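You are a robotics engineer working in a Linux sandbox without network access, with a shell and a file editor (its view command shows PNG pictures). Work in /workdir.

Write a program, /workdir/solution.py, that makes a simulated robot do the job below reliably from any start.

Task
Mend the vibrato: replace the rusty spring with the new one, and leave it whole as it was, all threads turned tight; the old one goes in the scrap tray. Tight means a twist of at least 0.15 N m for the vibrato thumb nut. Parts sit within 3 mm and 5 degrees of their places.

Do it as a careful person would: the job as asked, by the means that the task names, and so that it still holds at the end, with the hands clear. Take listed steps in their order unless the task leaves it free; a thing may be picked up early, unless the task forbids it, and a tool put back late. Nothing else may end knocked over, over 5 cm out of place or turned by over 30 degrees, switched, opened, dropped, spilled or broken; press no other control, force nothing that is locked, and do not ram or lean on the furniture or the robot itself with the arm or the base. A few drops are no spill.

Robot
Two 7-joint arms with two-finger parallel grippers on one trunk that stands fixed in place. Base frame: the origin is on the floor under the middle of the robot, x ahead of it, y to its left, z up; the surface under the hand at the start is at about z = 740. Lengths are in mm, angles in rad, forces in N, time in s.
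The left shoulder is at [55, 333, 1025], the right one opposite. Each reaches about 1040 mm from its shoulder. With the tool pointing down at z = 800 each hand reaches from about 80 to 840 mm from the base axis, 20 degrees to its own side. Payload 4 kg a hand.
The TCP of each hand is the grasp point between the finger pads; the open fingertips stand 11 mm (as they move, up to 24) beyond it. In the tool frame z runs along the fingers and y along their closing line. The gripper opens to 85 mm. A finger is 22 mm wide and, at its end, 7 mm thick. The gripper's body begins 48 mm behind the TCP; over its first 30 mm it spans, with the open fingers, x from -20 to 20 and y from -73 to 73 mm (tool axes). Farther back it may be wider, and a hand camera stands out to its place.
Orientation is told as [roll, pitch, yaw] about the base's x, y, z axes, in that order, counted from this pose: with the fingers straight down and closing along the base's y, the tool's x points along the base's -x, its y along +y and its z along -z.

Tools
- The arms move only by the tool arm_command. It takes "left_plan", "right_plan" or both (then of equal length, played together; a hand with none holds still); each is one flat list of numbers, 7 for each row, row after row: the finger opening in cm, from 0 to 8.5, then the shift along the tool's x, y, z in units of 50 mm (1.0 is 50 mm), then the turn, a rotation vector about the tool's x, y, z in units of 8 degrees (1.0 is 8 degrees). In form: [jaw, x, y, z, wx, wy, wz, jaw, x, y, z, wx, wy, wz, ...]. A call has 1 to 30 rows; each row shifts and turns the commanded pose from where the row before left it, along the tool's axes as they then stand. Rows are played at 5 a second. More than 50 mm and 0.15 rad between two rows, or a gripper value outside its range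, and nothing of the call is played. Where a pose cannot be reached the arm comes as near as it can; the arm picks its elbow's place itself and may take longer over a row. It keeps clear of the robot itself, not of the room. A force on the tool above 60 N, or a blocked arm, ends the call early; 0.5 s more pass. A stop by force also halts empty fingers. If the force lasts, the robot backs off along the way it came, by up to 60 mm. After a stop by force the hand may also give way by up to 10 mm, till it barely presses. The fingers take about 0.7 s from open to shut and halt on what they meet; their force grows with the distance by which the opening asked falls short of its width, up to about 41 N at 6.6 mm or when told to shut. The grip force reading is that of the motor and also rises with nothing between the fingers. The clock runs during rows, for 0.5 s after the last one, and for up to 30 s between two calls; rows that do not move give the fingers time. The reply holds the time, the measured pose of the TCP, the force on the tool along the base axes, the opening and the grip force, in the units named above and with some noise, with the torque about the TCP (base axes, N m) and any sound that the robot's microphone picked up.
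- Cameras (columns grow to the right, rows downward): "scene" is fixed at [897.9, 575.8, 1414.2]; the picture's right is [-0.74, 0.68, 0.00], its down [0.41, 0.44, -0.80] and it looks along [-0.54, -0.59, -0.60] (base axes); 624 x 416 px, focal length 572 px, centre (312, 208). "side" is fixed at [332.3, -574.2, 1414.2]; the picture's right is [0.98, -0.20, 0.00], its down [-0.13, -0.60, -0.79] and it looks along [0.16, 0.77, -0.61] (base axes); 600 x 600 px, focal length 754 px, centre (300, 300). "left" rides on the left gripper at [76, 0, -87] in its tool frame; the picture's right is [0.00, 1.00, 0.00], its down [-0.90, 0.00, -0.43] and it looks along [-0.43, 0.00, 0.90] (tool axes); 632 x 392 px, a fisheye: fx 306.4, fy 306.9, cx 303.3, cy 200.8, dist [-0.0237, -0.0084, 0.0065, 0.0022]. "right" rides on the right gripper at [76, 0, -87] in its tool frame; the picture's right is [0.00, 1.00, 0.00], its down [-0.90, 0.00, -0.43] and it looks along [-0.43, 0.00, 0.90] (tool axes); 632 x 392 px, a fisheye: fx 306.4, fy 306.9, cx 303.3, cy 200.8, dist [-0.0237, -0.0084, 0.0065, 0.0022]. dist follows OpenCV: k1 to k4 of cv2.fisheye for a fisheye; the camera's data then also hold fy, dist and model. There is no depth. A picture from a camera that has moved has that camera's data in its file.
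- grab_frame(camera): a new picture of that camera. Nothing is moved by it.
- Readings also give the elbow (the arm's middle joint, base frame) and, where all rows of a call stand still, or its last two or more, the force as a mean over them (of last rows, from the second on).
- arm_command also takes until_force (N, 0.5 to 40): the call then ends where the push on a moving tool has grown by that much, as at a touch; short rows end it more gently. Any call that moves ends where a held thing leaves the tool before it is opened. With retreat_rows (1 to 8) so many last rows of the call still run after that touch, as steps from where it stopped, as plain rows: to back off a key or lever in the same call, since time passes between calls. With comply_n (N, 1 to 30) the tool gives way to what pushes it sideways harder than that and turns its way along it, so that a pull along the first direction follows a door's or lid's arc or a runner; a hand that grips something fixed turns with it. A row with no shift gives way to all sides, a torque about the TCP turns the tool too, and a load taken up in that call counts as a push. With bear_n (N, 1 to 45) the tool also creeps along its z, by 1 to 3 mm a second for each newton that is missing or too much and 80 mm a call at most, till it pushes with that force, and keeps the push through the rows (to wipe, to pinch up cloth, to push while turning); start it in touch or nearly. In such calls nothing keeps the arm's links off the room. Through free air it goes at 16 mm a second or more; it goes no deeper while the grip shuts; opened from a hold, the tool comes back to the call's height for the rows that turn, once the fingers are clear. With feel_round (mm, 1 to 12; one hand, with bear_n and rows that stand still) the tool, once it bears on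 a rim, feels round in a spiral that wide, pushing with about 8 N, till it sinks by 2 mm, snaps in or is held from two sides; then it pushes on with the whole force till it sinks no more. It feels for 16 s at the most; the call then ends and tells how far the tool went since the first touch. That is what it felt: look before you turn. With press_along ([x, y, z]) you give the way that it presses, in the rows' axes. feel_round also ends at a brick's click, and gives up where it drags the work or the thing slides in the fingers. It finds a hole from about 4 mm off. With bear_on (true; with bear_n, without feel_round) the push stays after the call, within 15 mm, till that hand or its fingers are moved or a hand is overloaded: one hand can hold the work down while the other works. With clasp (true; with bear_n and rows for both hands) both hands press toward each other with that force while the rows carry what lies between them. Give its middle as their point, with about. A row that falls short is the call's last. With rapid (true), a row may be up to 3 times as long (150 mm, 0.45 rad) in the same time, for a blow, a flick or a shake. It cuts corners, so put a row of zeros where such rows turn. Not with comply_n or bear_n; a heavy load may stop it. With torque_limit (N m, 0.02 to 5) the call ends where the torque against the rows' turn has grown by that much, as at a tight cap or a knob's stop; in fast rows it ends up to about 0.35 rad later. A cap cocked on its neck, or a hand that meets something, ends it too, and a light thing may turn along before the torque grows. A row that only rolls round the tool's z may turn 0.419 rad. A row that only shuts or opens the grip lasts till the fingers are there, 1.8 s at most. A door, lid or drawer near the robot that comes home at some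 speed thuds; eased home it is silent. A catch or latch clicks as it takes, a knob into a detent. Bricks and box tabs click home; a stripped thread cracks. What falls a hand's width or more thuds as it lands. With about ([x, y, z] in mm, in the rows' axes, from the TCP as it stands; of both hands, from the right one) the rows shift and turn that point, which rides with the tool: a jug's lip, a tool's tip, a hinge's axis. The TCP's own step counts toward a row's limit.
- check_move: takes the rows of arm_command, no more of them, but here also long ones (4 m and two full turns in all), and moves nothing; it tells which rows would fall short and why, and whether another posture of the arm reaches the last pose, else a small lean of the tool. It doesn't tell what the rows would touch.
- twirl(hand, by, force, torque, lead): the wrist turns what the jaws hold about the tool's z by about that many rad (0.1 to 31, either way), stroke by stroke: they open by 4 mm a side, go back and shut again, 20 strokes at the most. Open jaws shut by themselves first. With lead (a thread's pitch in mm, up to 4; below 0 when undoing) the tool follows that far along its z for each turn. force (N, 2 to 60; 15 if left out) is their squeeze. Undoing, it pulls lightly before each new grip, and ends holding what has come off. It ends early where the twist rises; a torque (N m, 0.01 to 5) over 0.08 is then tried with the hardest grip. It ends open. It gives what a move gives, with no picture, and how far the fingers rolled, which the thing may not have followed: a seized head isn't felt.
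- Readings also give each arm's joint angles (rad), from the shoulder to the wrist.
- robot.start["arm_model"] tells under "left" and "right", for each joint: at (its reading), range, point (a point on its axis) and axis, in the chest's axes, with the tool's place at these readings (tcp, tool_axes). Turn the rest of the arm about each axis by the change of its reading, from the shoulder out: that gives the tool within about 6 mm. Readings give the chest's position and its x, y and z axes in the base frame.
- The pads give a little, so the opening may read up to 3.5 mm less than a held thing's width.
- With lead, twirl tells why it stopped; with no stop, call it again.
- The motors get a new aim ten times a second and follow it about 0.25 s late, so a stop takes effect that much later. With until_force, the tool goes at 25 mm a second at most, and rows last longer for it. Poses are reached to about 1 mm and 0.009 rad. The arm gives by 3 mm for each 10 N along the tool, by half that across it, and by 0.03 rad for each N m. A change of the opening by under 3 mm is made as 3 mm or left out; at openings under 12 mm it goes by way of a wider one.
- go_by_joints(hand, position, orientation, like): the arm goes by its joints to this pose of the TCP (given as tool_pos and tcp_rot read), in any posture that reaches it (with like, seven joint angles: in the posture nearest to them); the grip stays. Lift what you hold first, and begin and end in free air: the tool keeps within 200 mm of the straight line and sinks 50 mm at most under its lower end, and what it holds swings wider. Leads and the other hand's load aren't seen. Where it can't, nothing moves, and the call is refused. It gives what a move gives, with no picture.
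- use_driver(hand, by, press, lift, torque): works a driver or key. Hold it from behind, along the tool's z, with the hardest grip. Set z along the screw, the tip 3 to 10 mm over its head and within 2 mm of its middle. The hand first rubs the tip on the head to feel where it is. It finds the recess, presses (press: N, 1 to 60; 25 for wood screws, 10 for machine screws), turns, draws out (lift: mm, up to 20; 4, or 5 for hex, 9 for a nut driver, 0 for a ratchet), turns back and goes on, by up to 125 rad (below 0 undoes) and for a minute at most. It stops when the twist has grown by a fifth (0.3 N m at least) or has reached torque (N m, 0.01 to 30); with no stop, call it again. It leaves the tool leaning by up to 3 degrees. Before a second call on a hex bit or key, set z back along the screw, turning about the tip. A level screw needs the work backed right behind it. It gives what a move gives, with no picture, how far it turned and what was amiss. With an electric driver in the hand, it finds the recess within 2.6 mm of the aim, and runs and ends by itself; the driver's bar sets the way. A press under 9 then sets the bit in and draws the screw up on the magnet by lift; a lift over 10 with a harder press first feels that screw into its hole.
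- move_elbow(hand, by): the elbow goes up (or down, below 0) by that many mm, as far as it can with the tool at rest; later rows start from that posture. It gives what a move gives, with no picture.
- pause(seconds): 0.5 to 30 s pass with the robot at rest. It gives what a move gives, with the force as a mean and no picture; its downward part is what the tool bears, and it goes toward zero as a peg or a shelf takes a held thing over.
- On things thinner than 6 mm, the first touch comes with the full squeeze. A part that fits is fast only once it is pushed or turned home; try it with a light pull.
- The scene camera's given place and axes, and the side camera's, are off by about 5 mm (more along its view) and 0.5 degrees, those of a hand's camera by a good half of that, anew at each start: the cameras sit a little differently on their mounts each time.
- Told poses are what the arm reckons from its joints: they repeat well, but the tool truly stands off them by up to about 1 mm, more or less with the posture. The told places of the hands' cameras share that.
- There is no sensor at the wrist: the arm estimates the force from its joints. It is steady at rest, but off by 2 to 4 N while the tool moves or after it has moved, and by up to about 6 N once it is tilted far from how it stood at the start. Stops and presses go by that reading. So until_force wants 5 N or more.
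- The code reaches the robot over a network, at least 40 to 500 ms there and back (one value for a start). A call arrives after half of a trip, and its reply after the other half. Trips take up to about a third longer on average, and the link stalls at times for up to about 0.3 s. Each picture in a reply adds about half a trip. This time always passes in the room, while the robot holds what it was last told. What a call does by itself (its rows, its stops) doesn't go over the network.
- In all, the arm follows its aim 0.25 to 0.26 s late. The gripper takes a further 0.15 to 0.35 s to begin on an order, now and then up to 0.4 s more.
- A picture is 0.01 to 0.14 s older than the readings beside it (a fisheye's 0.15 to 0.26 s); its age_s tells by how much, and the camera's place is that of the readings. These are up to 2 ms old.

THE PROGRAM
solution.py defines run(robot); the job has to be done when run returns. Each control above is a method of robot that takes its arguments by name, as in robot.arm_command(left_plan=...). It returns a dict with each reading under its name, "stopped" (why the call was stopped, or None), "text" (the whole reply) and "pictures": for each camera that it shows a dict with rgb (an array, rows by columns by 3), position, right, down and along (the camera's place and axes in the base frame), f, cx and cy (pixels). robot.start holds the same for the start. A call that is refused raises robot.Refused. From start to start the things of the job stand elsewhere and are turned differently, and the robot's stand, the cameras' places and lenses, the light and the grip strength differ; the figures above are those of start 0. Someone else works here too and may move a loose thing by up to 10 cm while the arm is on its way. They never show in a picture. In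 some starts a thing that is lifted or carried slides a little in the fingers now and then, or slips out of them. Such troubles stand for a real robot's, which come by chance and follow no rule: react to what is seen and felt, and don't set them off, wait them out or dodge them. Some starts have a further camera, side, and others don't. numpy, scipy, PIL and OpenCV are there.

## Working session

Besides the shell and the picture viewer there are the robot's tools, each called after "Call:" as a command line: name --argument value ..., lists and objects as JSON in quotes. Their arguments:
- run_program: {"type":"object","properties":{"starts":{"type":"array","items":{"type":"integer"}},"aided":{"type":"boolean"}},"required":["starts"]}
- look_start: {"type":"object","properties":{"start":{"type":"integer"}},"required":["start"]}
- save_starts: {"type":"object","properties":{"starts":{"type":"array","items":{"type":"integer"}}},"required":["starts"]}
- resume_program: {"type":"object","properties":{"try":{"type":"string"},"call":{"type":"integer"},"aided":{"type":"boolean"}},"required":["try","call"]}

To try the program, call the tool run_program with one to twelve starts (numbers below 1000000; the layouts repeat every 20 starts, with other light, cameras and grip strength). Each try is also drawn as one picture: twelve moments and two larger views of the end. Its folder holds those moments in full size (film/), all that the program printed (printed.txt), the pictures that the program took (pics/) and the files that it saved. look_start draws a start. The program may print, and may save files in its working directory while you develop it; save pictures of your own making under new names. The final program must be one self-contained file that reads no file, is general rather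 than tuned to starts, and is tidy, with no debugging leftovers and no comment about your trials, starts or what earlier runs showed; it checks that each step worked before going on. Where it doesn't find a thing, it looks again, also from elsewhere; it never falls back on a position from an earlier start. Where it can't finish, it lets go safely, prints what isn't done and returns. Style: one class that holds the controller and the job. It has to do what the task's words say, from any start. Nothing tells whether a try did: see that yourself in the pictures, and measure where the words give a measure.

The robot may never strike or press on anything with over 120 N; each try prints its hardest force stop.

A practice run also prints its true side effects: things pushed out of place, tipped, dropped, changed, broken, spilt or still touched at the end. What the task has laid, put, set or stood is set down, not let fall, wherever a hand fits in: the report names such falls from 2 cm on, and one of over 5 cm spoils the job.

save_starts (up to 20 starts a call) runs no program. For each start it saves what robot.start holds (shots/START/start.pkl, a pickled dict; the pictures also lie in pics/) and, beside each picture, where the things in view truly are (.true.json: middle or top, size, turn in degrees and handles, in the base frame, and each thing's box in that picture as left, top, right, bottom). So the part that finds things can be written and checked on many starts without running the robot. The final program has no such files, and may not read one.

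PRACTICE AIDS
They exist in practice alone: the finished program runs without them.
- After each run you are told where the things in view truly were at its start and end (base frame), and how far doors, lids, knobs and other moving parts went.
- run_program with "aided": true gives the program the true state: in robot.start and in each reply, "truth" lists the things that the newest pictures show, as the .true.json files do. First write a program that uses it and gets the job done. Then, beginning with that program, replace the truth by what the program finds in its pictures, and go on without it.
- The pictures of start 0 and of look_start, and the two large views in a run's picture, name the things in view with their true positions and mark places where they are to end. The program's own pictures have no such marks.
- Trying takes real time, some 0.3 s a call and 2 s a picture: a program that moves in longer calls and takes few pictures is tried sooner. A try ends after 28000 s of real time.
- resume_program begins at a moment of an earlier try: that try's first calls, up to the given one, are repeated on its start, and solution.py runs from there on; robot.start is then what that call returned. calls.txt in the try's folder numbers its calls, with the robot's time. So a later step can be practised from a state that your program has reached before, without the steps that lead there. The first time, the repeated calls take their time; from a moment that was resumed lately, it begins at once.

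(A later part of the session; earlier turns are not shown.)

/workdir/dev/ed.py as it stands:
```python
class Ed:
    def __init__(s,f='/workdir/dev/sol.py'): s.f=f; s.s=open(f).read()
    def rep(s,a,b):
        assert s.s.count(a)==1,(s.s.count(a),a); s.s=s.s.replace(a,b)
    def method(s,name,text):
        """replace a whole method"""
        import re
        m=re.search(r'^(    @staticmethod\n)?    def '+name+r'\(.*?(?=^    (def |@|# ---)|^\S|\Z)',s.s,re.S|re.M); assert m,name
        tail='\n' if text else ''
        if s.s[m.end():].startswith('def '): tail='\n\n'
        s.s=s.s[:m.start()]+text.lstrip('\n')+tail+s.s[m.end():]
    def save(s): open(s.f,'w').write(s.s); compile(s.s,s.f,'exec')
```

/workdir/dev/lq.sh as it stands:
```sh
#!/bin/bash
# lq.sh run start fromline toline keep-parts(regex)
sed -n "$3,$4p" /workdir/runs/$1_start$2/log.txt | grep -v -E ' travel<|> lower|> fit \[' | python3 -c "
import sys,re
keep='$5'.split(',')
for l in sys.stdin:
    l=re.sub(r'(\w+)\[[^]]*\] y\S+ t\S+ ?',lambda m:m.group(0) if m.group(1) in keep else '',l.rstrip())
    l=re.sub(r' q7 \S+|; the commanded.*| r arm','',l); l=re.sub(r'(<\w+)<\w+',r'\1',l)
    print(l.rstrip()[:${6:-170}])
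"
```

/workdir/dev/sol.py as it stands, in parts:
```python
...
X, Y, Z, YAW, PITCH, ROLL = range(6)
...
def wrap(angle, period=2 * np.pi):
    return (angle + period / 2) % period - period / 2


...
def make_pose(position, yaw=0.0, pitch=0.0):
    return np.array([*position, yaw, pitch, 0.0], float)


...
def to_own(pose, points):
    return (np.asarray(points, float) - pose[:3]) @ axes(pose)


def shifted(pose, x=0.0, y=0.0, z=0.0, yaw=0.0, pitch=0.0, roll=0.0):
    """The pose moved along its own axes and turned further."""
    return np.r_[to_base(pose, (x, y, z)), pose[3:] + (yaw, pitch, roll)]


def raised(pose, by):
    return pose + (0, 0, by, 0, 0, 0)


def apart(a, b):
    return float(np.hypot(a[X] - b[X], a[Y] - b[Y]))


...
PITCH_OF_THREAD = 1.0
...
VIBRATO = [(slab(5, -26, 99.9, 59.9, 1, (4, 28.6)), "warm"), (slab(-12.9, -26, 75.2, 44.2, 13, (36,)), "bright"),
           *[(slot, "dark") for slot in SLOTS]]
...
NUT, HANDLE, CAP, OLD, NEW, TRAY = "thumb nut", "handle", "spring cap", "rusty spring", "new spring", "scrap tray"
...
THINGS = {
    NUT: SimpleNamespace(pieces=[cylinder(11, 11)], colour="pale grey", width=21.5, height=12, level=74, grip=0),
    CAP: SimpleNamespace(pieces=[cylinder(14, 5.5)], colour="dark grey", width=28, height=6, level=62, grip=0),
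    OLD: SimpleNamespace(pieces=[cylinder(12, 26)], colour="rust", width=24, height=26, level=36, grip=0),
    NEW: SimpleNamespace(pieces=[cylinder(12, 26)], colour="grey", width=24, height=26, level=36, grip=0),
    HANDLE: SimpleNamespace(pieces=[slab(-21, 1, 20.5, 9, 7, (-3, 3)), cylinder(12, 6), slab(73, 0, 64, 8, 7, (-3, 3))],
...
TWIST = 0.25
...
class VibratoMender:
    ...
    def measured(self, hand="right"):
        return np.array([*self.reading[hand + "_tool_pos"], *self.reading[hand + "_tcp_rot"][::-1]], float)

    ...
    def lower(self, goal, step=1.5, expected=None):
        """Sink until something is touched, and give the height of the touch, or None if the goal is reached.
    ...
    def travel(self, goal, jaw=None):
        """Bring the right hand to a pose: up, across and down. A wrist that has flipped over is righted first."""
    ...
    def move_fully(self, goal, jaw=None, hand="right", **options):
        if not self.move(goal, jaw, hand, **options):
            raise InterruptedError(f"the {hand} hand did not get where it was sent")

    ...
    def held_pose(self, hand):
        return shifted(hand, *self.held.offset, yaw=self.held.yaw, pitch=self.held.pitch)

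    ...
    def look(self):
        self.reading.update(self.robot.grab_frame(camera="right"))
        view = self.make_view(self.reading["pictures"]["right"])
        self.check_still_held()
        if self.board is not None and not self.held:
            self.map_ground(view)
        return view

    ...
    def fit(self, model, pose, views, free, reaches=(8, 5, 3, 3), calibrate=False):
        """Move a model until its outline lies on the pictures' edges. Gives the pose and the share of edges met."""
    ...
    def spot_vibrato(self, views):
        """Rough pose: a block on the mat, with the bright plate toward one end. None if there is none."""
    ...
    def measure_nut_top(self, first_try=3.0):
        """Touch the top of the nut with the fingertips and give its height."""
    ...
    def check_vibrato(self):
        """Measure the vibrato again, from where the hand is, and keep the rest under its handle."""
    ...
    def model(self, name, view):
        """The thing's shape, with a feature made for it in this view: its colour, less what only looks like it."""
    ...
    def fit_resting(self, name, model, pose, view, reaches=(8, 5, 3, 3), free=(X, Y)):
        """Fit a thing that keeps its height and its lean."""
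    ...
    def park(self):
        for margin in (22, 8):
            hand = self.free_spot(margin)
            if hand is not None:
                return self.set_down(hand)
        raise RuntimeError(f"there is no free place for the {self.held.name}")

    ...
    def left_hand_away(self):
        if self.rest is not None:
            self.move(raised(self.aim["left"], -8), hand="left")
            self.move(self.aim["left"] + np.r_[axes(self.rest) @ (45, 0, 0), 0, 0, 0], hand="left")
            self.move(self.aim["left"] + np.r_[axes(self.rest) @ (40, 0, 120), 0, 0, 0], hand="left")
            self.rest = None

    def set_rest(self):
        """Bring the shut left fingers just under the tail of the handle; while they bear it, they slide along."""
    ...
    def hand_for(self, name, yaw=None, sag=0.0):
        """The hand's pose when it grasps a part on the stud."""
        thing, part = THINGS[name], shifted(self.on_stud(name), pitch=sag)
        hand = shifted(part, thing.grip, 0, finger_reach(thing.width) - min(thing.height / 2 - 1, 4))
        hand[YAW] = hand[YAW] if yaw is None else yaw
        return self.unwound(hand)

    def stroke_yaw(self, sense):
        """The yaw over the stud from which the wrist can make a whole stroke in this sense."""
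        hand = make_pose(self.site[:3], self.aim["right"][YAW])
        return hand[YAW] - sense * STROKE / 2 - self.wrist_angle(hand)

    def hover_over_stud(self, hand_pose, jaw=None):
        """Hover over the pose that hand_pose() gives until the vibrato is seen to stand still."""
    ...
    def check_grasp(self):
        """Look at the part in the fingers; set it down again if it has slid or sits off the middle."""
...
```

```bash
cd /workdir/dev; cp sol.py sol_024.py; cat > /tmp/e1.py <<'EOF'
from ed import Ed
e=Ed()
e.method("check_vibrato", '''    def check_vibrato(self):
        """Measure the vibrato again and keep the rest under its handle. Tells whether both have stayed put."""
        for attempt in range(4):
            view = self.look()
            for start in (self.site, None):
                start = self.spot_vibrato([view]) if start is None else start
                if start is None:
                    continue
                site, share = self.fit(VIBRATO, start, [view], (X, Y, YAW))
                if share > 0.6:
                    site[YAW] = self.site[YAW] + wrap(site[YAW] - self.site[YAW])
                    moved, self.site = apart(site, self.site), site
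                    if self.rest is None or apart(shifted(site, 130), shifted(self.rest, 130)) < 5:
                        return moved < 2.5
                    self.set_rest()
                    return False
            self.travel(shifted(self.site, 0, 0, 150 + 15 * attempt))
        raise RuntimeError("the vibrato is no longer to be seen")
''')
e.rep("if self.check_vibrato() < 2.5:", "if self.check_vibrato():")
e.rep('''        if self.stack[-1:] != [HANDLE]:
            self.left_hand_away()''', '''        clamped = NUT in self.stack and self.nut_rise == 0
        if clamped or HANDLE not in self.stack:
            self.left_hand_away()''')
e.method("tighten", '''    def twirl_nut(self):
        """Turn the nut until the twist is reached and it turns no further. Tells whether it got there."""
        for _ in range(8):
            before = self.measured()[Z]
            self.reading.update(self.robot.twirl(hand="right", by=18.0, force=20, lead=PITCH_OF_THREAD, torque=TWIST))
            self.aim["right"], self.jaw["right"] = self.measured(), self.reading["right_grip_width"]
            self.nut_rise = max(0.0, self.nut_rise + self.aim["right"][Z] - before)
            reason = self.reading["stopped"] or ""
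            if "hold nothing" in reason:
                break
            if "torque asked for" in reason and abs(self.reading["fingers rolled"]) < 0.15:
                return True
        return False

    def tighten(self):
        """Turn the nut tight, then make sure that it is all the way down."""
        hand = self.hover_over_stud(lambda: self.hand_for(NUT, self.stroke_yaw(-1)), THINGS[NUT].width + 12)
        hand = raised(hand, self.nut_rise + 0.5)
        touch = self.lower(hand, step=4)
        tight = (touch is None or touch < hand[Z] + 3) and self.twirl_nut()
        self.move_fully(make_pose(raised(self.aim["right"], 30)[:3], self.aim["right"][YAW]))
        if not tight:
            raise InterruptedError("the nut did not come tight")
        proud = self.measure_nut_top() - self.site[Z] - THINGS[NUT].level - THINGS[NUT].height
        if proud > 2:
            raise RuntimeError(f"the nut is tight but stands {proud:.0f} mm too high")
''')
e.save()
EOF
PYTHONPATH=. python /tmp/e1.py; diff sol_024.py sol.py | head -120; cat harness.py; grep -n '!!' ../runs/024_start1036/log.txt ../runs/024_start1017/log.txt
```

```text
672c672
<         """Measure the vibrato again, from where the hand is, and keep the rest under its handle."""
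---
>         """Measure the vibrato again and keep the rest under its handle. Tells whether both have stayed put."""
683,685c683,686
<                     if self.rest is not None and apart(shifted(site, 130), shifted(self.rest, 130)) > 5:
<                         self.set_rest()
<                     return moved
---
>                     if self.rest is None or apart(shifted(site, 130), shifted(self.rest, 130)) < 5:
>                         return moved < 2.5
>                     self.set_rest()
>                     return False
1083c1084,1085
<         if self.stack[-1:] != [HANDLE]:
---
>         clamped = NUT in self.stack and self.nut_rise == 0
>         if clamped or HANDLE not in self.stack:
1110c1112
<             if self.check_vibrato() < 2.5:
---
>             if self.check_vibrato():
1253,1256c1255,1256
<     def tighten(self):
<         """Turn the nut until the twist is reached and it turns no further, then make sure that it is down."""
<         hand = self.hover_over_stud(lambda: self.hand_for(NUT, self.stroke_yaw(-1)), THINGS[NUT].width + 12)
<         self.lower(raised(hand, self.nut_rise + 0.5), step=4)
---
>     def twirl_nut(self):
>         """Turn the nut until the twist is reached and it turns no further. Tells whether it got there."""
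1257a1258
>             before = self.measured()[Z]
1260,1261c1261,1263
<             tight = "torque asked for" in (self.reading["stopped"] or "")
<             if tight and abs(self.reading["fingers rolled"]) < 0.15:
---
>             self.nut_rise = max(0.0, self.nut_rise + self.aim["right"][Z] - before)
>             reason = self.reading["stopped"] or ""
>             if "hold nothing" in reason:
1263,1264c1265,1274
<         else:
<             raise RuntimeError("the nut does not come tight")
---
>             if "torque asked for" in reason and abs(self.reading["fingers rolled"]) < 0.15:
>                 return True
>         return False
> 
>     def tighten(self):
>         """Turn the nut tight, then make sure that it is all the way down."""
>         hand = self.hover_over_stud(lambda: self.hand_for(NUT, self.stroke_yaw(-1)), THINGS[NUT].width + 12)
>         hand = raised(hand, self.nut_rise + 0.5)
>         touch = self.lower(hand, step=4)
>         tight = (touch is None or touch < hand[Z] + 3) and self.twirl_nut()
1265a1276,1277
>         if not tight:
>             raise InterruptedError("the nut did not come tight")


# ======================= practice harness (logging only) =======================
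import sys, pickle, time, traceback
np.set_printoptions(precision=2, suppress=True, linewidth=250)
_TN = {'vibrato thumb nut': 'nut', 'vibrato handle': 'handle', 'spring cap': 'cap', 'rusty spring': 'old', 'spring': 'new', 'red scrap dish': 'tray', 'spring vibrato': 'vib'}
_log = open('log.txt', 'w', buffering=1)
def L(*a): print(*a, file=_log)
def _P(p): return None if p is None else '[%s | %s]' % (' '.join('%.1f' % x for x in p[:3]), ' '.join('%.1f' % x for x in np.degrees(p[3:6])))
_DROPS = 2
_DROP_P = {NUT: .2, CAP: .12, OLD: .1, NEW: .12, HANDLE: .1}
class _Spy:
    def __init__(s, r): s.r = r; s.start = r.start; s.Refused = r.Refused; s.n = 0; s.m = None; s.truth = {}; s.drops = _DROPS; s.rng = np.random.default_rng(int(abs(r.start['right_tool_pos'][1]) * 100))
    def __getattr__(s, name):
        def call(**k):
            f = sys._getframe(1); chain = []
            while f and len(chain) < 3:
                n = f.f_code.co_name
                if n not in ('move', 'move_fully', 'call', 'wrapped', '<lambda>', 'insist', 'bring', 'run', '<module>'): chain.append(n)
                f = f.f_back
            drop = name == 'arm_command' and s.m.held and 'travel' in chain and s.drops and 'right_plan' in k and s.rng.random() < _DROP_P.get(s.m.held.name, 0)
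            if drop:
                s.drops -= 1; plan = np.reshape(k['right_plan'], (-1, 7)).copy(); jaw = plan[-1, 0]
                plan[max(0, s.rng.integers(len(plan)) - 2):, 0] = jaw + 2.2; L('!! INJECTED drop', s.m.held.name, chain)
                s.r.arm_command(right_plan=plan.ravel().tolist()); s.n += 1; k = dict(right_plan=[float(jaw), 0, 0, 0, 0, 0, 0])
            try: o = getattr(s.r, name)(**k)
            except Exception as e: L('REFUSED', name, str(e)[:300]); raise
            s.n += 1
            if name == 'check_move': L(s.n, 'check_move', o['text'][:300].replace('\n', ' / ')); return o
            h = 'left' if 'left_plan' in k or k.get('hand') == 'left' else 'right'
            if name == 'grab_frame':
                tr = [t for t in o.get('truth') or [] if t['name'] in _TN]
                s.truth.update({t['name']: t for t in tr})
                L(s.n, 'LOOK', '<'.join(chain), ' '.join('%s%s y%d t%d' % (_TN[t['name']], [int(x) for x in t['centre']], t['yaw'], t['tilt']) for t in tr))
                if s.m.held:
                    for t in tr:
                        if _TN[t['name']] == {NUT: 'nut', CAP: 'cap', HANDLE: 'handle', OLD: 'old', NEW: 'new'}[s.m.held.name]:
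                            L('   > inhand', _TN[t['name']], to_own(s.m.measured(), t['centre']) - s.m.held.offset - (48 * np.cos(s.m.held.yaw) * (s.m.held.name == HANDLE), 0, 0), 'tilt', t['tilt'])
                m = s.m; pic = dict(o['pictures']['right']); pic['rgb'] = cv2.imencode('.png', pic['rgb'])[1]
                st = {a: b for a, b in m.__dict__.items() if a not in ('robot', 'reading', 'wall_distance', 'bare_mat', 'low_ground')}
                st['held'] = None if m.held is None else dict(vars(m.held))
                st['maps'] = [np.packbits(m.bare_mat), np.packbits(m.low_ground)]
                pickle.dump(dict(pic=pic, truth=o.get('truth'), read={a: b for a, b in {**m.reading, **o}.items() if a not in ('pictures', 'truth', 'arm_model')}, state=st), open('k%03d.pkl' % s.n, 'wb'))
                return o
            L(s.n, 't%.0f' % o['clock'], '<'.join(chain), h[0], name[:3], _P(np.r_[o[h + '_tool_pos'], o[h + '_tcp_rot'][::-1]]), 'F', o[h + '_wrist_force'], 'w', o[h + '_grip_width'], 'q7', o[h + '_joint angles'][6],
              'STOP ' + o['stopped'][:110] if o.get('stopped') else '', 'SHORT' if 'out of reach' in o['text'] else '', o.get('heard', ''), o.get('fingers rolled', ''), o.get('the right tool went since the first touch', ''))
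            if name == 'go_by_joints': L('   joints', o[h + '_joint angles'])
            return o
        return call
def _watch(name, show):
    f = getattr(VibratoMender, name)
    def wrapped(self, *a, **k):
        try: r = f(self, *a, **k)
        except (InterruptedError, RuntimeError) as e:
            if not getattr(e, 'seen', 0): L('!!', type(e).__name__, name, e); e.seen = 1
            raise
        t = show(self, a, r)
        if t: L('   >', name, t)
        return r
    setattr(VibratoMender, name, wrapped)
def _fr(s, a, r):
    return None if sys._getframe(2).f_code.co_name in ('detect', '<listcomp>') else '%s %s -> %s %.2f' % (a[0], _P(a[2]), _P(r[0]), r[1])
_watch('detect', lambda s, a, r: a[0] + ' ' + ' '.join('%s %.2f' % (_P(p), q) for p, q in r))
_watch('fit_resting', _fr)
_watch('fit', lambda s, a, r: None if sys._getframe(2).f_code.co_name == 'fit_resting' else '%s %.2f mount %s' % (_P(r[0]), r[1], _P(s.mount)))
_watch('plan_grasp', lambda s, a, r: '%s cost %.1f jaw %.0f yaw %.2f pitch %.2f' % (_P(r.hand), r.cost, r.jaw, r.yaw, r.pitch))
_watch('handle_on_vibrato', lambda s, a, r: _P(r) or 'none')
_watch('feel_way_home', lambda s, a, r: '%s %s offset %s' % (s.held.name, r, (s.measured() - a[0])[:3]))
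_watch('free_spot', lambda s, a, r: _P(r))
_watch('lower', lambda s, a, r: 'goal %s touch %s' % (_P(a[0]), r))
_watch('close_on', lambda s, a, r: '%s %s' % (r, s.held and s.held.offset))
_watch('insist', lambda s, a, r: 'DONE %s' % [getattr(x, '__name__', x) for x in a])
_watch('bring', lambda s, a, r: None)
for _n in ('tighten', 'prepare', 'find_vibrato'): _watch(_n, lambda s, a, r: None)


def run(robot):
    spy = _Spy(robot); spy.m = m = VibratoMender(spy)
    try: m.run()
    except Exception:
        L(traceback.format_exc()); print('crash')
    L('END', m.reading['clock'], 'cpu', time.process_time())
../runs/024_start1036/log.txt:118:!! InterruptedError bring the thumb nut slipped out of the fingers
../runs/024_start1036/log.txt:134:!! INJECTED drop thumb nut ['travel', 'set_down', 'park']
../runs/024_start1036/log.txt:137:!! InterruptedError bring the thumb nut slipped out of the fingers
../runs/024_start1036/log.txt:156:!! INJECTED drop thumb nut ['travel', 'set_down', 'park']
../runs/024_start1036/log.txt:159:!! InterruptedError bring the thumb nut slipped out of the fingers
../runs/024_start1036/log.txt:312:!! InterruptedError bring the new spring would not go home
../runs/024_start1017/log.txt:117:!! INJECTED drop thumb nut ['travel', 'set_down', 'park']
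../runs/024_start1017/log.txt:120:!! InterruptedError bring the thumb nut slipped out of the fingers
../runs/024_start1017/log.txt:139:!! INJECTED drop thumb nut ['travel', 'set_down', 'park']
../runs/024_start1017/log.txt:142:!! InterruptedError bring the thumb nut slipped out of the fingers
../runs/024_start1017/log.txt:254:!! InterruptedError bring the new spring has slid in the fingers
../runs/024_start1017/log.txt:279:!! InterruptedError bring the new spring has slid in the fingers
```

```bash
cd /workdir/dev; ./lq.sh 024 1036 270 350 new,vib 190
```

```text
188 t368 lower<feel_way_home [468.0 105.2 830.4 | 90.5 0.1 0.1] F [0.7, 2.9, 1.5] w 23.5 STOP stopped in row 30 (right hand): the force on the tool changed by as much as was asked
189 t370 lower<feel_way_home [467.9 105.1 830.4 | 90.5 0.1 0.1] F [0.5, 3.0, 1.2] w 23.5 STOP stopped in row 6 (right hand): the force on the tool changed by as much as was asked
190 t372 feel_way_home<put_on [467.0 105.0 830.4 | 90.5 0.0 0.1] F [0.1, 0.7, 2.6] w 23.5
191 t374 feel_way_home<put_on [467.1 104.7 830.3 | 90.6 0.1 0.3] F [-2.2, 0.6, 5.0] w 23.5
192 t376 feel_way_home<put_on [467.7 105.6 830.4 | 90.4 0.1 -0.1] F [0.6, 0.7, 3.5] w 23.5
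193 t378 feel_way_home<put_on [467.6 103.8 830.3 | 90.5 -0.1 0.0] F [0.5, 0.8, 4.5] w 23.5
194 t380 feel_way_home<put_on [469.5 105.8 830.5 | 90.5 0.3 0.1] F [0.0, -0.9, 5.1] w 23.5
195 t382 feel_way_home<put_on [468.3 106.6 829.8 | 90.5 0.0 -0.3] F [4.7, 0.2, 1.9] w 23.5
196 t384 feel_way_home<put_on [467.2 105.7 830.1 | 90.6 -0.3 -0.2] F [4.9, 4.5, 0.7] w 23.5
197 t386 feel_way_home<put_on [468.0 104.9 829.9 | 90.7 -0.1 0.2] F [-0.1, 2.5, 4.2] w 23.5
198 t388 feel_way_home<put_on [468.5 106.3 829.9 | 90.5 0.3 0.3] F [-0.3, -1.1, 6.0] w 23.5
199 t390 feel_way_home<put_on [466.5 107.0 828.7 | 90.4 0.1 -0.1] F [2.9, 0.0, 0.2] w 23.5
200 t392 lower<feel_way_home [466.7 106.6 826.7 | 90.5 0.0 -0.2] F [1.9, -0.4, 1.4] w 23.5 STOP stopped in row 4 (right hand): the force on the tool changed by as much as was asked
201 t394 lower<feel_way_home [466.7 106.6 826.7 | 90.5 0.1 -0.2] F [1.4, -0.5, 1.5] w 23.5 STOP stopped in row 6 (right hand): the force on the tool changed by as much as was asked
202 t396 feel_way_home<put_on [466.7 106.8 826.6 | 90.4 0.1 -0.2] F [0.4, -1.3, 5.1] w 23.5
203 t398 feel_way_home<put_on [466.9 106.8 826.6 | 90.6 0.0 0.0] F [-1.2, 0.1, 5.5] w 23.5
204 t400 feel_way_home<put_on [466.9 107.0 826.6 | 90.5 0.1 -0.3] F [1.4, -1.3, 5.4] w 23.5
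205 t402 feel_way_home<put_on [466.6 106.5 826.6 | 90.6 -0.3 -0.2] F [0.9, 1.9, 5.3] w 23.5
206 t404 feel_way_home<put_on [467.4 107.2 826.8 | 90.6 0.1 0.1] F [-1.4, -3.3, 4.4] w 23.5
207 t406 feel_way_home<put_on [466.8 107.2 826.8 | 90.4 0.1 -0.4] F [3.6, -1.4, 4.1] w 23.5
208 t408 feel_way_home<put_on [466.7 106.6 826.6 | 90.6 -0.3 -0.3] F [3.4, 1.6, 4.0] w 23.5
209 t410 feel_way_home<put_on [467.2 106.2 826.5 | 90.7 -0.2 0.1] F [-1.3, 0.6, 6.4] w 23.5
210 t412 feel_way_home<put_on [468.2 107.4 826.6 | 90.5 0.3 0.0] F [-1.4, -4.8, 6.5] w 23.5
211 t414 feel_way_home<put_on [466.5 107.2 826.7 | 90.4 0.1 -0.3] F [3.1, -2.0, 3.7] w 23.5
212 t416 feel_way_home<put_on [466.2 106.7 826.7 | 90.5 -0.3 -0.5] F [3.6, 2.2, 2.8] w 23.5
213 t418 feel_way_home<put_on [466.9 105.6 826.5 | 90.7 -0.3 0.0] F [-0.4, 4.3, 2.9] w 23.5
214 t420 feel_way_home<put_on [468.5 106.1 826.3 | 90.6 0.1 0.3] F [-4.9, -0.5, 4.3] w 23.5
215 t422 feel_way_home<put_on [468.3 107.4 826.8 | 90.4 0.4 0.2] F [-3.7, -4.6, 5.0] w 23.5
216 t424 feel_way_home<put_on [467.0 107.3 826.6 | 90.3 0.2 -0.3] F [2.9, -2.8, 2.9] w 23.5
217 t426 feel_way_home<put_on [466.6 106.8 826.6 | 90.4 -0.2 -0.5] F [3.5, 0.6, 3.3] w 23.5
   > feel_way_home new spring False offset [-1.29  2.15  5.6 ]
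218 t429 lift_off_stud<put_on [462.6 106.1 873.0 | 90.6 0.0 0.0] F [0.1, 1.1, -1.8] w 23.2
   > free_spot [580.0 -16.2 785.0 | 90.5 0.0 0.0]
221 t435 lower<set_down [580.2 -16.0 792.0 | 90.6 0.0 0.0] F [-1.2, 1.3, 2.4] w 23.2 STOP stopped in row 6 (right hand): the force on the tool changed by as much as was asked
222 t437 lower<set_down [580.1 -16.0 792.0 | 90.6 0.0 0.0] F [-2.0, 1.0, 1.6] w 23.2 STOP stopped in row 5 (right hand): the force on the tool changed by as much as was asked
223 t438 let_go<set_down [580.1 -16.0 792.0 | 90.6 0.0 0.0] F [-1.9, 1.4, 1.2] w 37.5
224 t440 set_down<park [580.2 -15.5 827.7 | 90.6 -0.1 -0.1] F [0.7, -1.2, 1.6] w 37.5
!! InterruptedError bring the new spring would not go home
226 LOOK look<look_at new[581, -18, 766] y-45 t0 vib[493, 109, 793] y-89 t0
   > detect new spring [579.3 -18.1 765.8 | 0.0 0.0 0.0] 0.81
   > plan_grasp [579.3 -18.1 785.4 | 90.5 0.0 0.0] cost -6.0 jaw 38 yaw 0.00 pitch 0.00
228 LOOK look<pick_up new[581, -18, 766] y-45 t0 vib[493, 109, 793] y-89 t0
   > fit_resting new spring [579.3 -18.1 765.8 | 0.0 0.0 0.0] -> [579.1 -16.7 765.8 | 0.0 0.0 0.0] 0.92
229 t445 pick_up<fetch [578.7 -17.1 807.7 | 90.6 0.0 0.0] F [0.5, 1.0, 2.9] w 38.5
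230 t448 lower<pick_up [579.1 -17.0 784.8 | 90.6 0.0 0.0] F [1.1, -0.1, 2.5] w 38.5
231 t450 close_on<pick_up [579.4 -16.8 785.2 | 90.6 0.0 0.0] F [0.1, 0.0, 2.6] w 23.2
   > close_on True [  0.11   0.   -19.44]
232 t451 pick_up<fetch [579.4 -17.0 797.2 | 90.6 0.0 0.0] F [-0.1, 1.4, -2.3] w 23.2
233 LOOK look<check_grasp new[580, -19, 778] y-45 t0 vib[493, 109, 793] y-89 t0
   > inhand new [-2.12 -0.58  0.24] tilt 0
   > fit_resting new spring [579.4 -16.9 777.8 | 90.6 0.0 0.0] -> [579.4 -16.7 777.8 | 90.6 0.0 0.0] 1.00
236 LOOK look<check_vibrato new[468, 103, 861] y-45 t0 vib[493, 109, 793] y-89 t0
   > inhand new [-1.51 -0.39  0.94] tilt 0
237 t457 left_hand_away<set_rest l arm [469.0 255.6 806.6 | 90.0 64.9 0.1] F [-0.4, 0.0, -1.1] w 0.0
238 t458 left_hand_away<set_rest l arm [468.9 301.0 806.8 | 89.9 64.9 -0.1] F [-0.4, 0.4, -2.0] w 0.0
239 t460 left_hand_away<set_rest l arm [469.6 340.4 926.9 | 89.9 64.8 0.0] F [0.2, 1.1, -3.4] w 0.0
240 t461 set_rest<check_vibrato l arm [462.8 324.0 924.0 | 90.9 64.8 0.2] F [-0.6, 1.6, -2.0] w 0.0
241 t462 set_rest<check_vibrato l arm [462.6 294.0 803.8 | 90.6 65.1 0.1] F [-0.2, 1.0, -1.2] w 0.0
242 t463 set_rest<check_vibrato l arm [463.1 254.8 803.7 | 90.8 64.8 0.3] F [-0.4, 1.1, -2.9] w 0.0
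243 t465 set_rest<check_vibrato l arm [463.0 254.9 813.9 | 90.8 64.9 0.2] F [-0.7, 2.3, -4.7] w 0.0
245 LOOK look<check_vibrato new[466, 102, 861] y-45 t0 vib[493, 109, 793] y-89 t0
   > inhand new [-2.02 -0.78  0.44] tilt 0
246 t468 put_on<_run_code [465.6 103.7 868.3 | 90.6 0.0 0.0] F [0.7, 1.0, 1.4] w 23.2
247 t475 lower<feel_way_home [465.5 104.3 825.0 | 90.6 0.0 0.0] F [-0.1, -1.7, 4.3] w 23.2
248 t476 lower<feel_way_home [465.4 104.2 825.0 | 90.6 0.0 0.0] F [0.3, -1.4, 1.9] w 23.2 STOP stopped in row 4 (right hand): the force on the tool changed by as much as was asked
249 t478 lower<feel_way_home [465.4 104.2 825.0 | 90.6 0.0 0.0] F [0.4, -1.4, 1.7] w 23.2 STOP stopped in row 6 (right hand): the force on the tool changed by as much as was asked
250 t480 feel_way_home<put_on [465.6 104.7 823.5 | 90.6 0.0 -0.2] F [1.8, -1.3, -1.7] w 23.2
```

```bash
cd /workdir/dev; ./lq.sh 024 1017 228 305 new 190
```

```text
   > detect rusty spring [519.9 -149.8 770.1 | 0.0 0.0 0.0] 0.98
   > insist DONE ['wrapped', 'rusty spring', 'scrap']
165 LOOK look<look_at new[407, -217, 766] y77 t0
   > detect new spring [408.4 -216.2 766.1 | 0.0 0.0 0.0] 1.00
   > plan_grasp [408.4 -216.2 785.7 | 89.8 0.0 0.0] cost -5.9 jaw 38 yaw 0.00 pitch 0.00
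167 LOOK look<pick_up new[407, -217, 766] y77 t0
   > fit_resting new spring [408.4 -216.2 766.1 | 0.0 0.0 0.0] -> [408.2 -215.2 766.1 | 0.0 0.0 0.0] 0.83
168 t341 pick_up<fetch [408.2 -215.0 808.5 | 90.0 -0.2 0.0] F [-0.3, 0.5, 1.7] w 37.4
169 t344 lower<pick_up [408.7 -214.7 785.7 | 90.0 -0.2 0.0] F [-0.8, 0.4, 2.0] w 37.4
170 t346 close_on<pick_up [408.8 -214.7 785.7 | 90.0 -0.2 -0.1] F [-0.3, -0.1, 1.3] w 23.0
   > close_on True [ -0.54   0.   -19.64]
171 t347 pick_up<fetch [408.5 -215.0 797.1 | 90.0 -0.2 -0.1] F [-0.7, 0.0, 0.2] w 23.0
172 LOOK look<check_grasp new[409, -217, 778] y77 t0
   > inhand new [-1.53 -0.46  0.55] tilt 0
   > fit_resting new spring [408.5 -215.5 777.5 | 90.0 -0.2 -0.1] -> [408.5 -213.6 777.5 | 90.0 -0.2 -0.1] 0.57
   > free_spot [412.0 -231.5 785.7 | 89.8 0.0 0.0]
176 t354 lower<set_down [412.1 -231.4 785.5 | 90.0 -0.2 0.0] F [-1.1, -0.4, 2.1] w 23.0 STOP stopped in row 9 (right hand): the force on the tool changed by as much as was asked
177 t356 let_go<set_down [412.1 -231.4 785.5 | 90.0 -0.2 0.0] F [-1.0, -0.4, 1.6] w 37.1
178 t357 set_down<park [412.5 -231.0 820.5 | 90.0 -0.3 -0.2] F [0.0, 0.5, -0.3] w 37.1
!! InterruptedError bring the new spring has slid in the fingers
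180 LOOK look<look_at new[412, -233, 766] y77 t0
   > detect new spring [412.6 -232.8 766.1 | 0.0 0.0 0.0] 1.00
   > plan_grasp [412.6 -232.8 785.7 | 89.8 0.0 0.0] cost -6.0 jaw 38 yaw 0.00 pitch 0.00
182 LOOK look<pick_up new[412, -233, 766] y77 t0
   > fit_resting new spring [412.6 -232.8 766.1 | 0.0 0.0 0.0] -> [412.4 -231.7 766.1 | 0.0 0.0 0.0] 0.94
183 t362 pick_up<fetch [411.8 -231.6 808.3 | 90.0 -0.2 0.0] F [-0.3, 1.5, 2.5] w 38.5
184 t365 lower<pick_up [412.0 -231.2 785.9 | 90.0 -0.2 0.0] F [-0.9, -1.0, 2.9] w 38.5
185 t368 close_on<pick_up [412.1 -231.3 785.9 | 90.0 -0.2 0.0] F [-1.1, -1.0, 2.9] w 23.0
   > close_on True [ -0.45  -0.   -19.84]
186 t369 pick_up<fetch [412.4 -231.6 798.1 | 90.0 -0.2 -0.1] F [-1.4, 1.4, -0.6] w 23.0
187 LOOK look<check_grasp new[412, -234, 778] y77 t0
   > inhand new [-2.03  0.44 -0.25] tilt 0
   > fit_resting new spring [412.4 -232.0 778.3 | 90.0 -0.2 -0.1] -> [412.4 -230.1 778.3 | 90.0 -0.2 -0.1] 0.57
   > free_spot [412.0 -239.5 785.9 | 89.8 0.0 0.0]
191 t376 lower<set_down [411.8 -239.4 785.8 | 90.0 -0.2 0.0] F [-0.9, -0.4, 3.2] w 23.0 STOP stopped in row 9 (right hand): the force on the tool changed by as much as was asked
192 t377 let_go<set_down [411.9 -239.4 785.8 | 90.0 -0.2 0.0] F [-0.5, -0.2, 2.6] w 37.1
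193 t378 set_down<park [412.2 -239.6 821.3 | 90.0 -0.3 -0.2] F [0.3, 0.9, 1.1] w 37.1
!! InterruptedError bring the new spring has slid in the fingers
195 LOOK look<look_at new[412, -241, 766] y77 t0
   > detect new spring [412.8 -240.8 766.1 | 0.0 0.0 0.0] 1.00
   > plan_grasp [412.8 -240.8 785.7 | 89.8 0.0 0.0] cost -6.0 jaw 38 yaw 0.00 pitch 0.00
197 LOOK look<pick_up new[412, -241, 766] y77 t0
   > fit_resting new spring [412.8 -240.8 766.1 | 0.0 0.0 0.0] -> [412.5 -239.9 766.1 | 0.0 0.0 0.0] 0.90
198 t384 pick_up<fetch [412.5 -240.4 808.5 | 90.0 -0.2 0.0] F [-0.3, 1.8, 1.8] w 38.5
199 t387 lower<pick_up [412.8 -239.2 785.9 | 90.0 -0.2 0.0] F [-0.8, 0.5, 2.0] w 38.5
200 t390 close_on<pick_up [412.8 -239.3 785.9 | 90.0 -0.2 0.0] F [-0.7, 0.2, 1.9] w 23.0
   > close_on True [ -0.69   0.   -19.84]
201 t391 pick_up<fetch [412.9 -239.2 797.6 | 90.0 -0.2 -0.1] F [-0.7, 0.1, -0.9] w 23.0
202 LOOK look<check_grasp new[412, -241, 777] y76 t0
   > inhand new [-1.19  0.94 -0.75] tilt 0
   > fit_resting new spring [412.9 -239.8 777.8 | 90.0 -0.2 -0.1] -> [412.9 -238.6 777.8 | 90.0 -0.2 -0.1] 0.57
205 LOOK look<check_vibrato new[371, 6, 861] y76 t0
   > inhand new [-1.39 -0.3   0.05] tilt 0
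206 t399 put_on<_run_code [371.1 8.0 870.3 | 90.0 -0.3 0.0] F [0.4, -0.5, 1.3] w 23.0
207 t406 lower<feel_way_home [371.3 8.1 824.7 | 90.0 -0.2 0.0] F [-0.8, 1.5, 0.9] w 23.0
208 t408 lower<feel_way_home [371.5 8.0 821.8 | 90.0 -0.2 0.0] F [0.2, 0.8, 1.7] w 23.0 STOP stopped in row 6 (right hand): the force on the tool changed by as much as was asked
   > feel_way_home new spring True offset [ 0.02  0.39 -0.1 ]
```

```bash
cd /workdir/dev; cat t24.py; cat t31.py; ./lq.sh 024 1036 255 271 new,vib 190; grep -n ' fit \[' ../runs/024_start1036/log.txt | tail -8 | cut -c1-120
```

```text
from offline import *
import sys
ims=[]
for a in sys.argv[2:]:
    run,start,k,p=a.split(':'); name={'nut':NUT,'cap':CAP,'new':NEW,'old':OLD,'handle':HANDLE}[p]
    m,v=look(run,int(start),int(k)); t=v.T[TN[name]]; m.model(name,v); s=int(sys.argv[1]); print(a,t['centre'],t['yaw'],t['tilt'])
    ims+=[crop(m,v,t['centre'],[],None,s,130),crop(m,v,t['centre'],[],name,s,130)]
mont(ims,6)
from offline import *
import re
D={}
for d in sorted(glob.glob('/workdir/runs/01[2467]_start*')):
    run,s=re.search(r'(\d+)_start(\d+)',d).groups()
    for k in looks(run,s,'check_grasp'):
        m,v=look(run,int(s),k); n=m.held.name; p=m.held_pose(m.measured()); t=v.T.get(TN[n])
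        f,sh=m.fit_resting(n,m.model(n,v),p,v,(10,6,3,3),(X,))
        tx=to_own(p,t['centre'])[X]-(48*np.cos(m.held.yaw) if n==HANDLE else 0)
        D.setdefault(n,[]).append((sh,to_own(p,f[:3])[X],tx,t['tilt'],f'{run}:{s}:{k}'))
for n,a in D.items():
    b=np.array([x[:4] for x in a]); print(n,len(a),'share',np.percentile(b[:,0],(0,10,50)),'slide',np.percentile(b[:,1],(0,10,50,90,100)),'true',np.percentile(b[:,2],(0,50,100)),[(x[4],round(x[0],2),x[3]) for x in a if x[0]<.5 or x[3]>4][:8])
179 t348 pick_up<fetch [579.3 -150.1 808.1 | 90.5 0.1 0.1] F [1.3, -0.5, 1.6] w 38.0
180 t351 lower<pick_up [579.0 -150.2 784.6 | 90.5 0.1 0.2] F [0.7, -0.1, -0.7] w 38.0
181 t353 close_on<pick_up [579.5 -149.9 785.0 | 90.5 0.1 0.1] F [-0.5, -0.1, 1.7] w 23.5
   > close_on True [  0.18   0.   -19.24]
182 t354 pick_up<fetch [579.8 -149.7 797.2 | 90.5 0.0 0.1] F [-0.2, 1.2, -0.8] w 23.5
183 LOOK look<check_grasp new[580, -152, 778] y-53 t0 vib[495, 110, 793] y-89 t0
   > inhand new [-2.48 -0.22  0.04] tilt 0
   > fit_resting new spring [579.8 -149.5 778.0 | 90.5 0.0 0.1] -> [579.8 -150.4 778.0 | 90.5 0.0 0.1] 0.93
186 LOOK look<check_vibrato new[468, 103, 856] y-51 t1 vib[495, 110, 793] y-89 t0
   > inhand new [-1.83 -0.43 -5.17] tilt 1
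187 t361 put_on<_run_code [467.3 104.8 869.5 | 90.5 0.1 0.1] F [1.0, 0.3, 1.4] w 23.5
188 t368 lower<feel_way_home [468.0 105.2 830.4 | 90.5 0.1 0.1] F [0.7, 2.9, 1.5] w 23.5 STOP stopped in row 30 (right hand): the force on the tool changed by as much as was asked
189 t370 lower<feel_way_home [467.9 105.1 830.4 | 90.5 0.1 0.1] F [0.5, 3.0, 1.2] w 23.5 STOP stopped in row 6 (right hand): the force on the tool changed by as much as was asked
223:   > fit [468.1 105.1 752.8 | 90.5 0.0 0.0] 0.98 mount [2.6 -1.2 -3.3 | -0.1 -0.1 -0.0]
268:   > fit [467.9 104.8 752.8 | 90.5 0.0 0.0] 0.98 mount [2.6 -1.2 -3.3 | -0.1 -0.1 -0.0]
333:   > fit [465.5 104.0 752.8 | 90.8 0.0 0.0] 0.98 mount [2.6 -1.2 -3.3 | -0.1 -0.1 -0.0]
344:   > fit [465.5 104.0 752.8 | 90.8 0.0 0.0] 0.97 mount [2.6 -1.2 -3.3 | -0.1 -0.1 -0.0]
378:   > fit [465.4 104.1 752.8 | 90.8 0.0 0.0] 0.96 mount [2.6 -1.2 -3.3 | -0.1 -0.1 -0.0]
409:   > fit [465.4 104.1 752.8 | 90.8 0.0 0.0] 0.95 mount [2.6 -1.2 -3.3 | -0.1 -0.1 -0.0]
438:   > fit [465.4 104.0 752.8 | 90.9 0.0 0.0] 0.95 mount [2.6 -1.2 -3.3 | -0.1 -0.1 -0.0]
461:   > fit [464.2 104.9 752.8 | 90.6 0.0 0.0] 0.95 mount [2.6 -1.2 -3.3 | -0.1 -0.1 -0.0]
```

```bash
cd /workdir/dev; export OMP_NUM_THREADS=1; python t24.py 3 024:1017:172:new 024:1017:187:new 024:1036:183:new; sed -i "s/01\[2467\]_start/0[12][02467]_start/" t31.py; python t31.py
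```

```text
024:1017:172:new [409.0, -217.0, 778.0] 77.0 0
024:1017:187:new [412.0, -234.0, 778.0] 77.0 0
024:1036:183:new [580.0, -152.0, 778.0] -53.0 0
new spring 69 share [0.   0.57 0.8 ] slide [-1.07 -0.47  0.24  1.32  2.14] true [-3.23 -0.67  1.3 ] [('012:3:173', np.float64(1.0), 180), ('012:3:209', np.float64(0.93), 180), ('014:43:187', np.float64(0.5), 180), ('016:63:159', np.float64(0.0), 180), ('016:63:171', np.float64(0.64), 180), ('016:63:183', np.float64(1.0), 180), ('017:61:149', np.float64(0.47), 0), ('017:61:315', np.float64(0.93), 180)]
spring cap 44 share [0.54 0.63 0.88] slide [-0.29  0.29  0.76  1.23  1.75] true [-1.87 -0.42  1.41] []
handle 44 share [0.   0.13 0.45] slide [-0.72 -0.28  0.28  0.77  1.74] true [-2.19 -0.13  2.07] [('012:1:193', np.float64(0.33), 0), ('012:10:186', np.float64(0.48), 0), ('012:12:294', np.float64(0.3), 0), ('014:42:238', np.float64(0.15), 0), ('014:54:192', np.float64(0.42), 0), ('014:55:194', np.float64(0.09), 0), ('014:56:186', np.float64(0.18), 0), ('014:57:190', np.float64(0.42), 0)]
thumb nut 48 share [0.   0.33 0.89] slide [-2.18 -0.45  0.19  0.85  7.01] true [-1.77  0.58  4.24] [('012:1:212', np.float64(0.0), 1), ('017:65:473', np.float64(0.0), 90), ('020:70:245', np.float64(0.0), 0), ('020:74:241', np.float64(0.0), 0), ('024:1014:220', np.float64(0.0), 0), ('024:1017:254', np.float64(0.47), 0)]
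```

View /tmp/a.png

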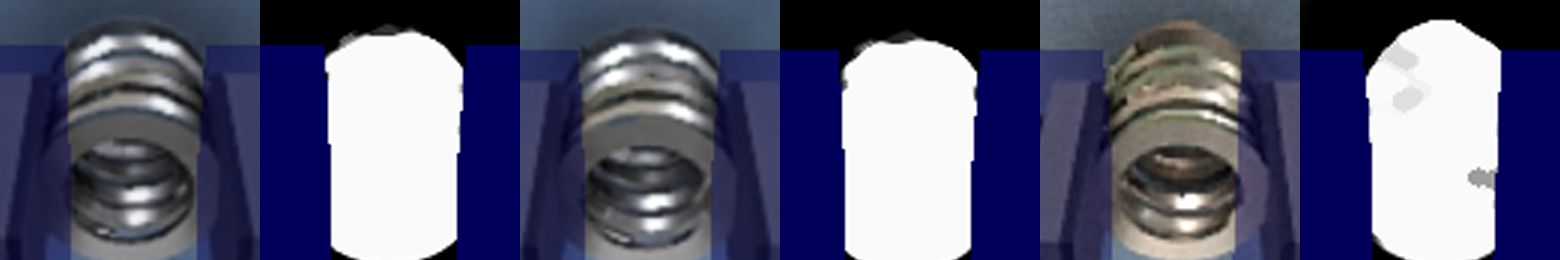

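```bash
cd /workdir/dev; cat > /tmp/e1.py <<'EOF'
from ed import Ed
e=Ed()
e.method("check_grasp", '''    def check_grasp(self):
        """Look at the part in the fingers; set it down again if it has slid or sits off the middle.

        Reflections can shift its outline, so each new grasp of the same part is judged more leniently.
        """
        name, view = self.held.name, self.look()
        pose = self.held_pose(self.measured())
        seen, share = self.fit_resting(name, self.model(name, view), pose, view, (10, 6, 3, 3), (X,))
        slide = to_own(pose, seen[:3])[X]
        off_middle = self.held.offset[X] + THINGS[name].grip + slide
        if share > 0.5 and max(abs(slide), abs(off_middle) - 0.5) > 1.5 + 0.6 * self.regrasps[name]:
            self.regrasps[name] += 1
            self.park()
            raise InterruptedError(f"the {name} seems to have slid in the fingers")
''')
e.rep('''        self.nut_axis = None            # which way''', '''        self.regrasps = Counter()       # how often each part was set down for a better grasp
        self.nut_axis = None            # which way''')
e.rep("from itertools import product\n", "from collections import Counter\nfrom itertools import product\n")
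e.save()
EOF
PYTHONPATH=. python /tmp/e1.py; awk 'length>120 {print FILENAME": "FNR": "$0}' sol.py; python -m pyflakes sol.py 2>&1 | head; python -m pycodestyle --max-line-length=120 sol.py 2>&1 | head; grep -il crack ../runs/*/log.txt ../runs/*/calls.txt | head; grep -h 'twi ' ../runs/020_start6[45]/log.txt | cut -c1-260
```

```text
sol.py: 557:                 return np.concatenate([((self.project(v, to_base(moved, p), v.mount + change[6:12]) - e) * n).sum(axis=1)
sol.py: 725:         mask = cv2.morphologyEx(mask, cv2.MORPH_OPEN, np.ones({OLD: (5, 5), NEW: (5, 5), CAP: (1, 1)}.get(name, (3, 3))))
sol.py: 766:         across, along = np.square(np.gradient(cv2.remap(view.light, *cv2.split(pixels), cv2.INTER_LINEAR))).sum(axis=(1, 2))
sol.py: 784:         inside, rim, around = (self.covered(view, bodies, grow) & np.isfinite(view.features[name]) for grow in (0, 3, 6))
sol.py: 790:         """Find a handle that lies or leans on the vibrato by what sticks out beyond the plate. None if there is none."""
sol.py: 866:             hole, face = (np.median(view.light[np.clip(p[:, 1], 0, len(view.light) - 1), p[:, 0]]) for p in (hole, face))
sol.py: 890:             ways = [(yaw, pitch * np.sign(self.nut_axis @ (np.cos(yaw), np.sin(yaw), 0)), 0.0) for yaw, pitch, _ in ways]
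sol.py: 971:         if (touch is not None and touch > hand[Z] + 3) or not self.close_on(name, near, plan.width, plan.yaw, plan.pitch):
python3.13: No module named pyflakes
python3.13: No module named pycodestyle
275 t524 tighten<_run_code<_run_module_as_main r twi [420.8 106.8 854.7 | 55.6 0.0 0.0] F [1.5, -0.1, 1.4] w 31.6 q7 -2.667    17.977 
276 t564 tighten<_run_code<_run_module_as_main r twi [420.7 106.2 853.7 | 118.3 0.1 0.0] F [0.9, -0.7, 0.0] w 31.6 q7 -1.752 STOP the twist at the wrist rose to the torque asked for   5.76 
277 t576 tighten<_run_code<_run_module_as_main r twi [420.5 106.2 853.8 | 114.8 0.1 0.0] F [0.4, -1.8, 0.8] w 31.6 q7 -1.806 STOP the twist at the wrist rose to the torque asked for   0.017 
230 t473 tighten<_run_code<_run_module_as_main r twi [371.0 2.3 855.6 | 51.5 0.3 -0.2] F [0.1, 0.3, 0.8] w 31.7 q7 -2.545    17.977 
231 t512 tighten<_run_code<_run_module_as_main r twi [370.9 2.0 854.9 | 108.5 0.5 0.2] F [0.6, 0.0, 1.0] w 31.7 q7 -1.719 STOP the twist at the wrist rose to the torque asked for   6.109 
232 t523 tighten<_run_code<_run_module_as_main r twi [370.9 1.9 855.0 | 105.7 0.5 0.2] F [0.9, -1.9, 0.0] w 31.7 q7 -1.763 STOP the twist at the wrist rose to the torque asked for   0.035 
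```

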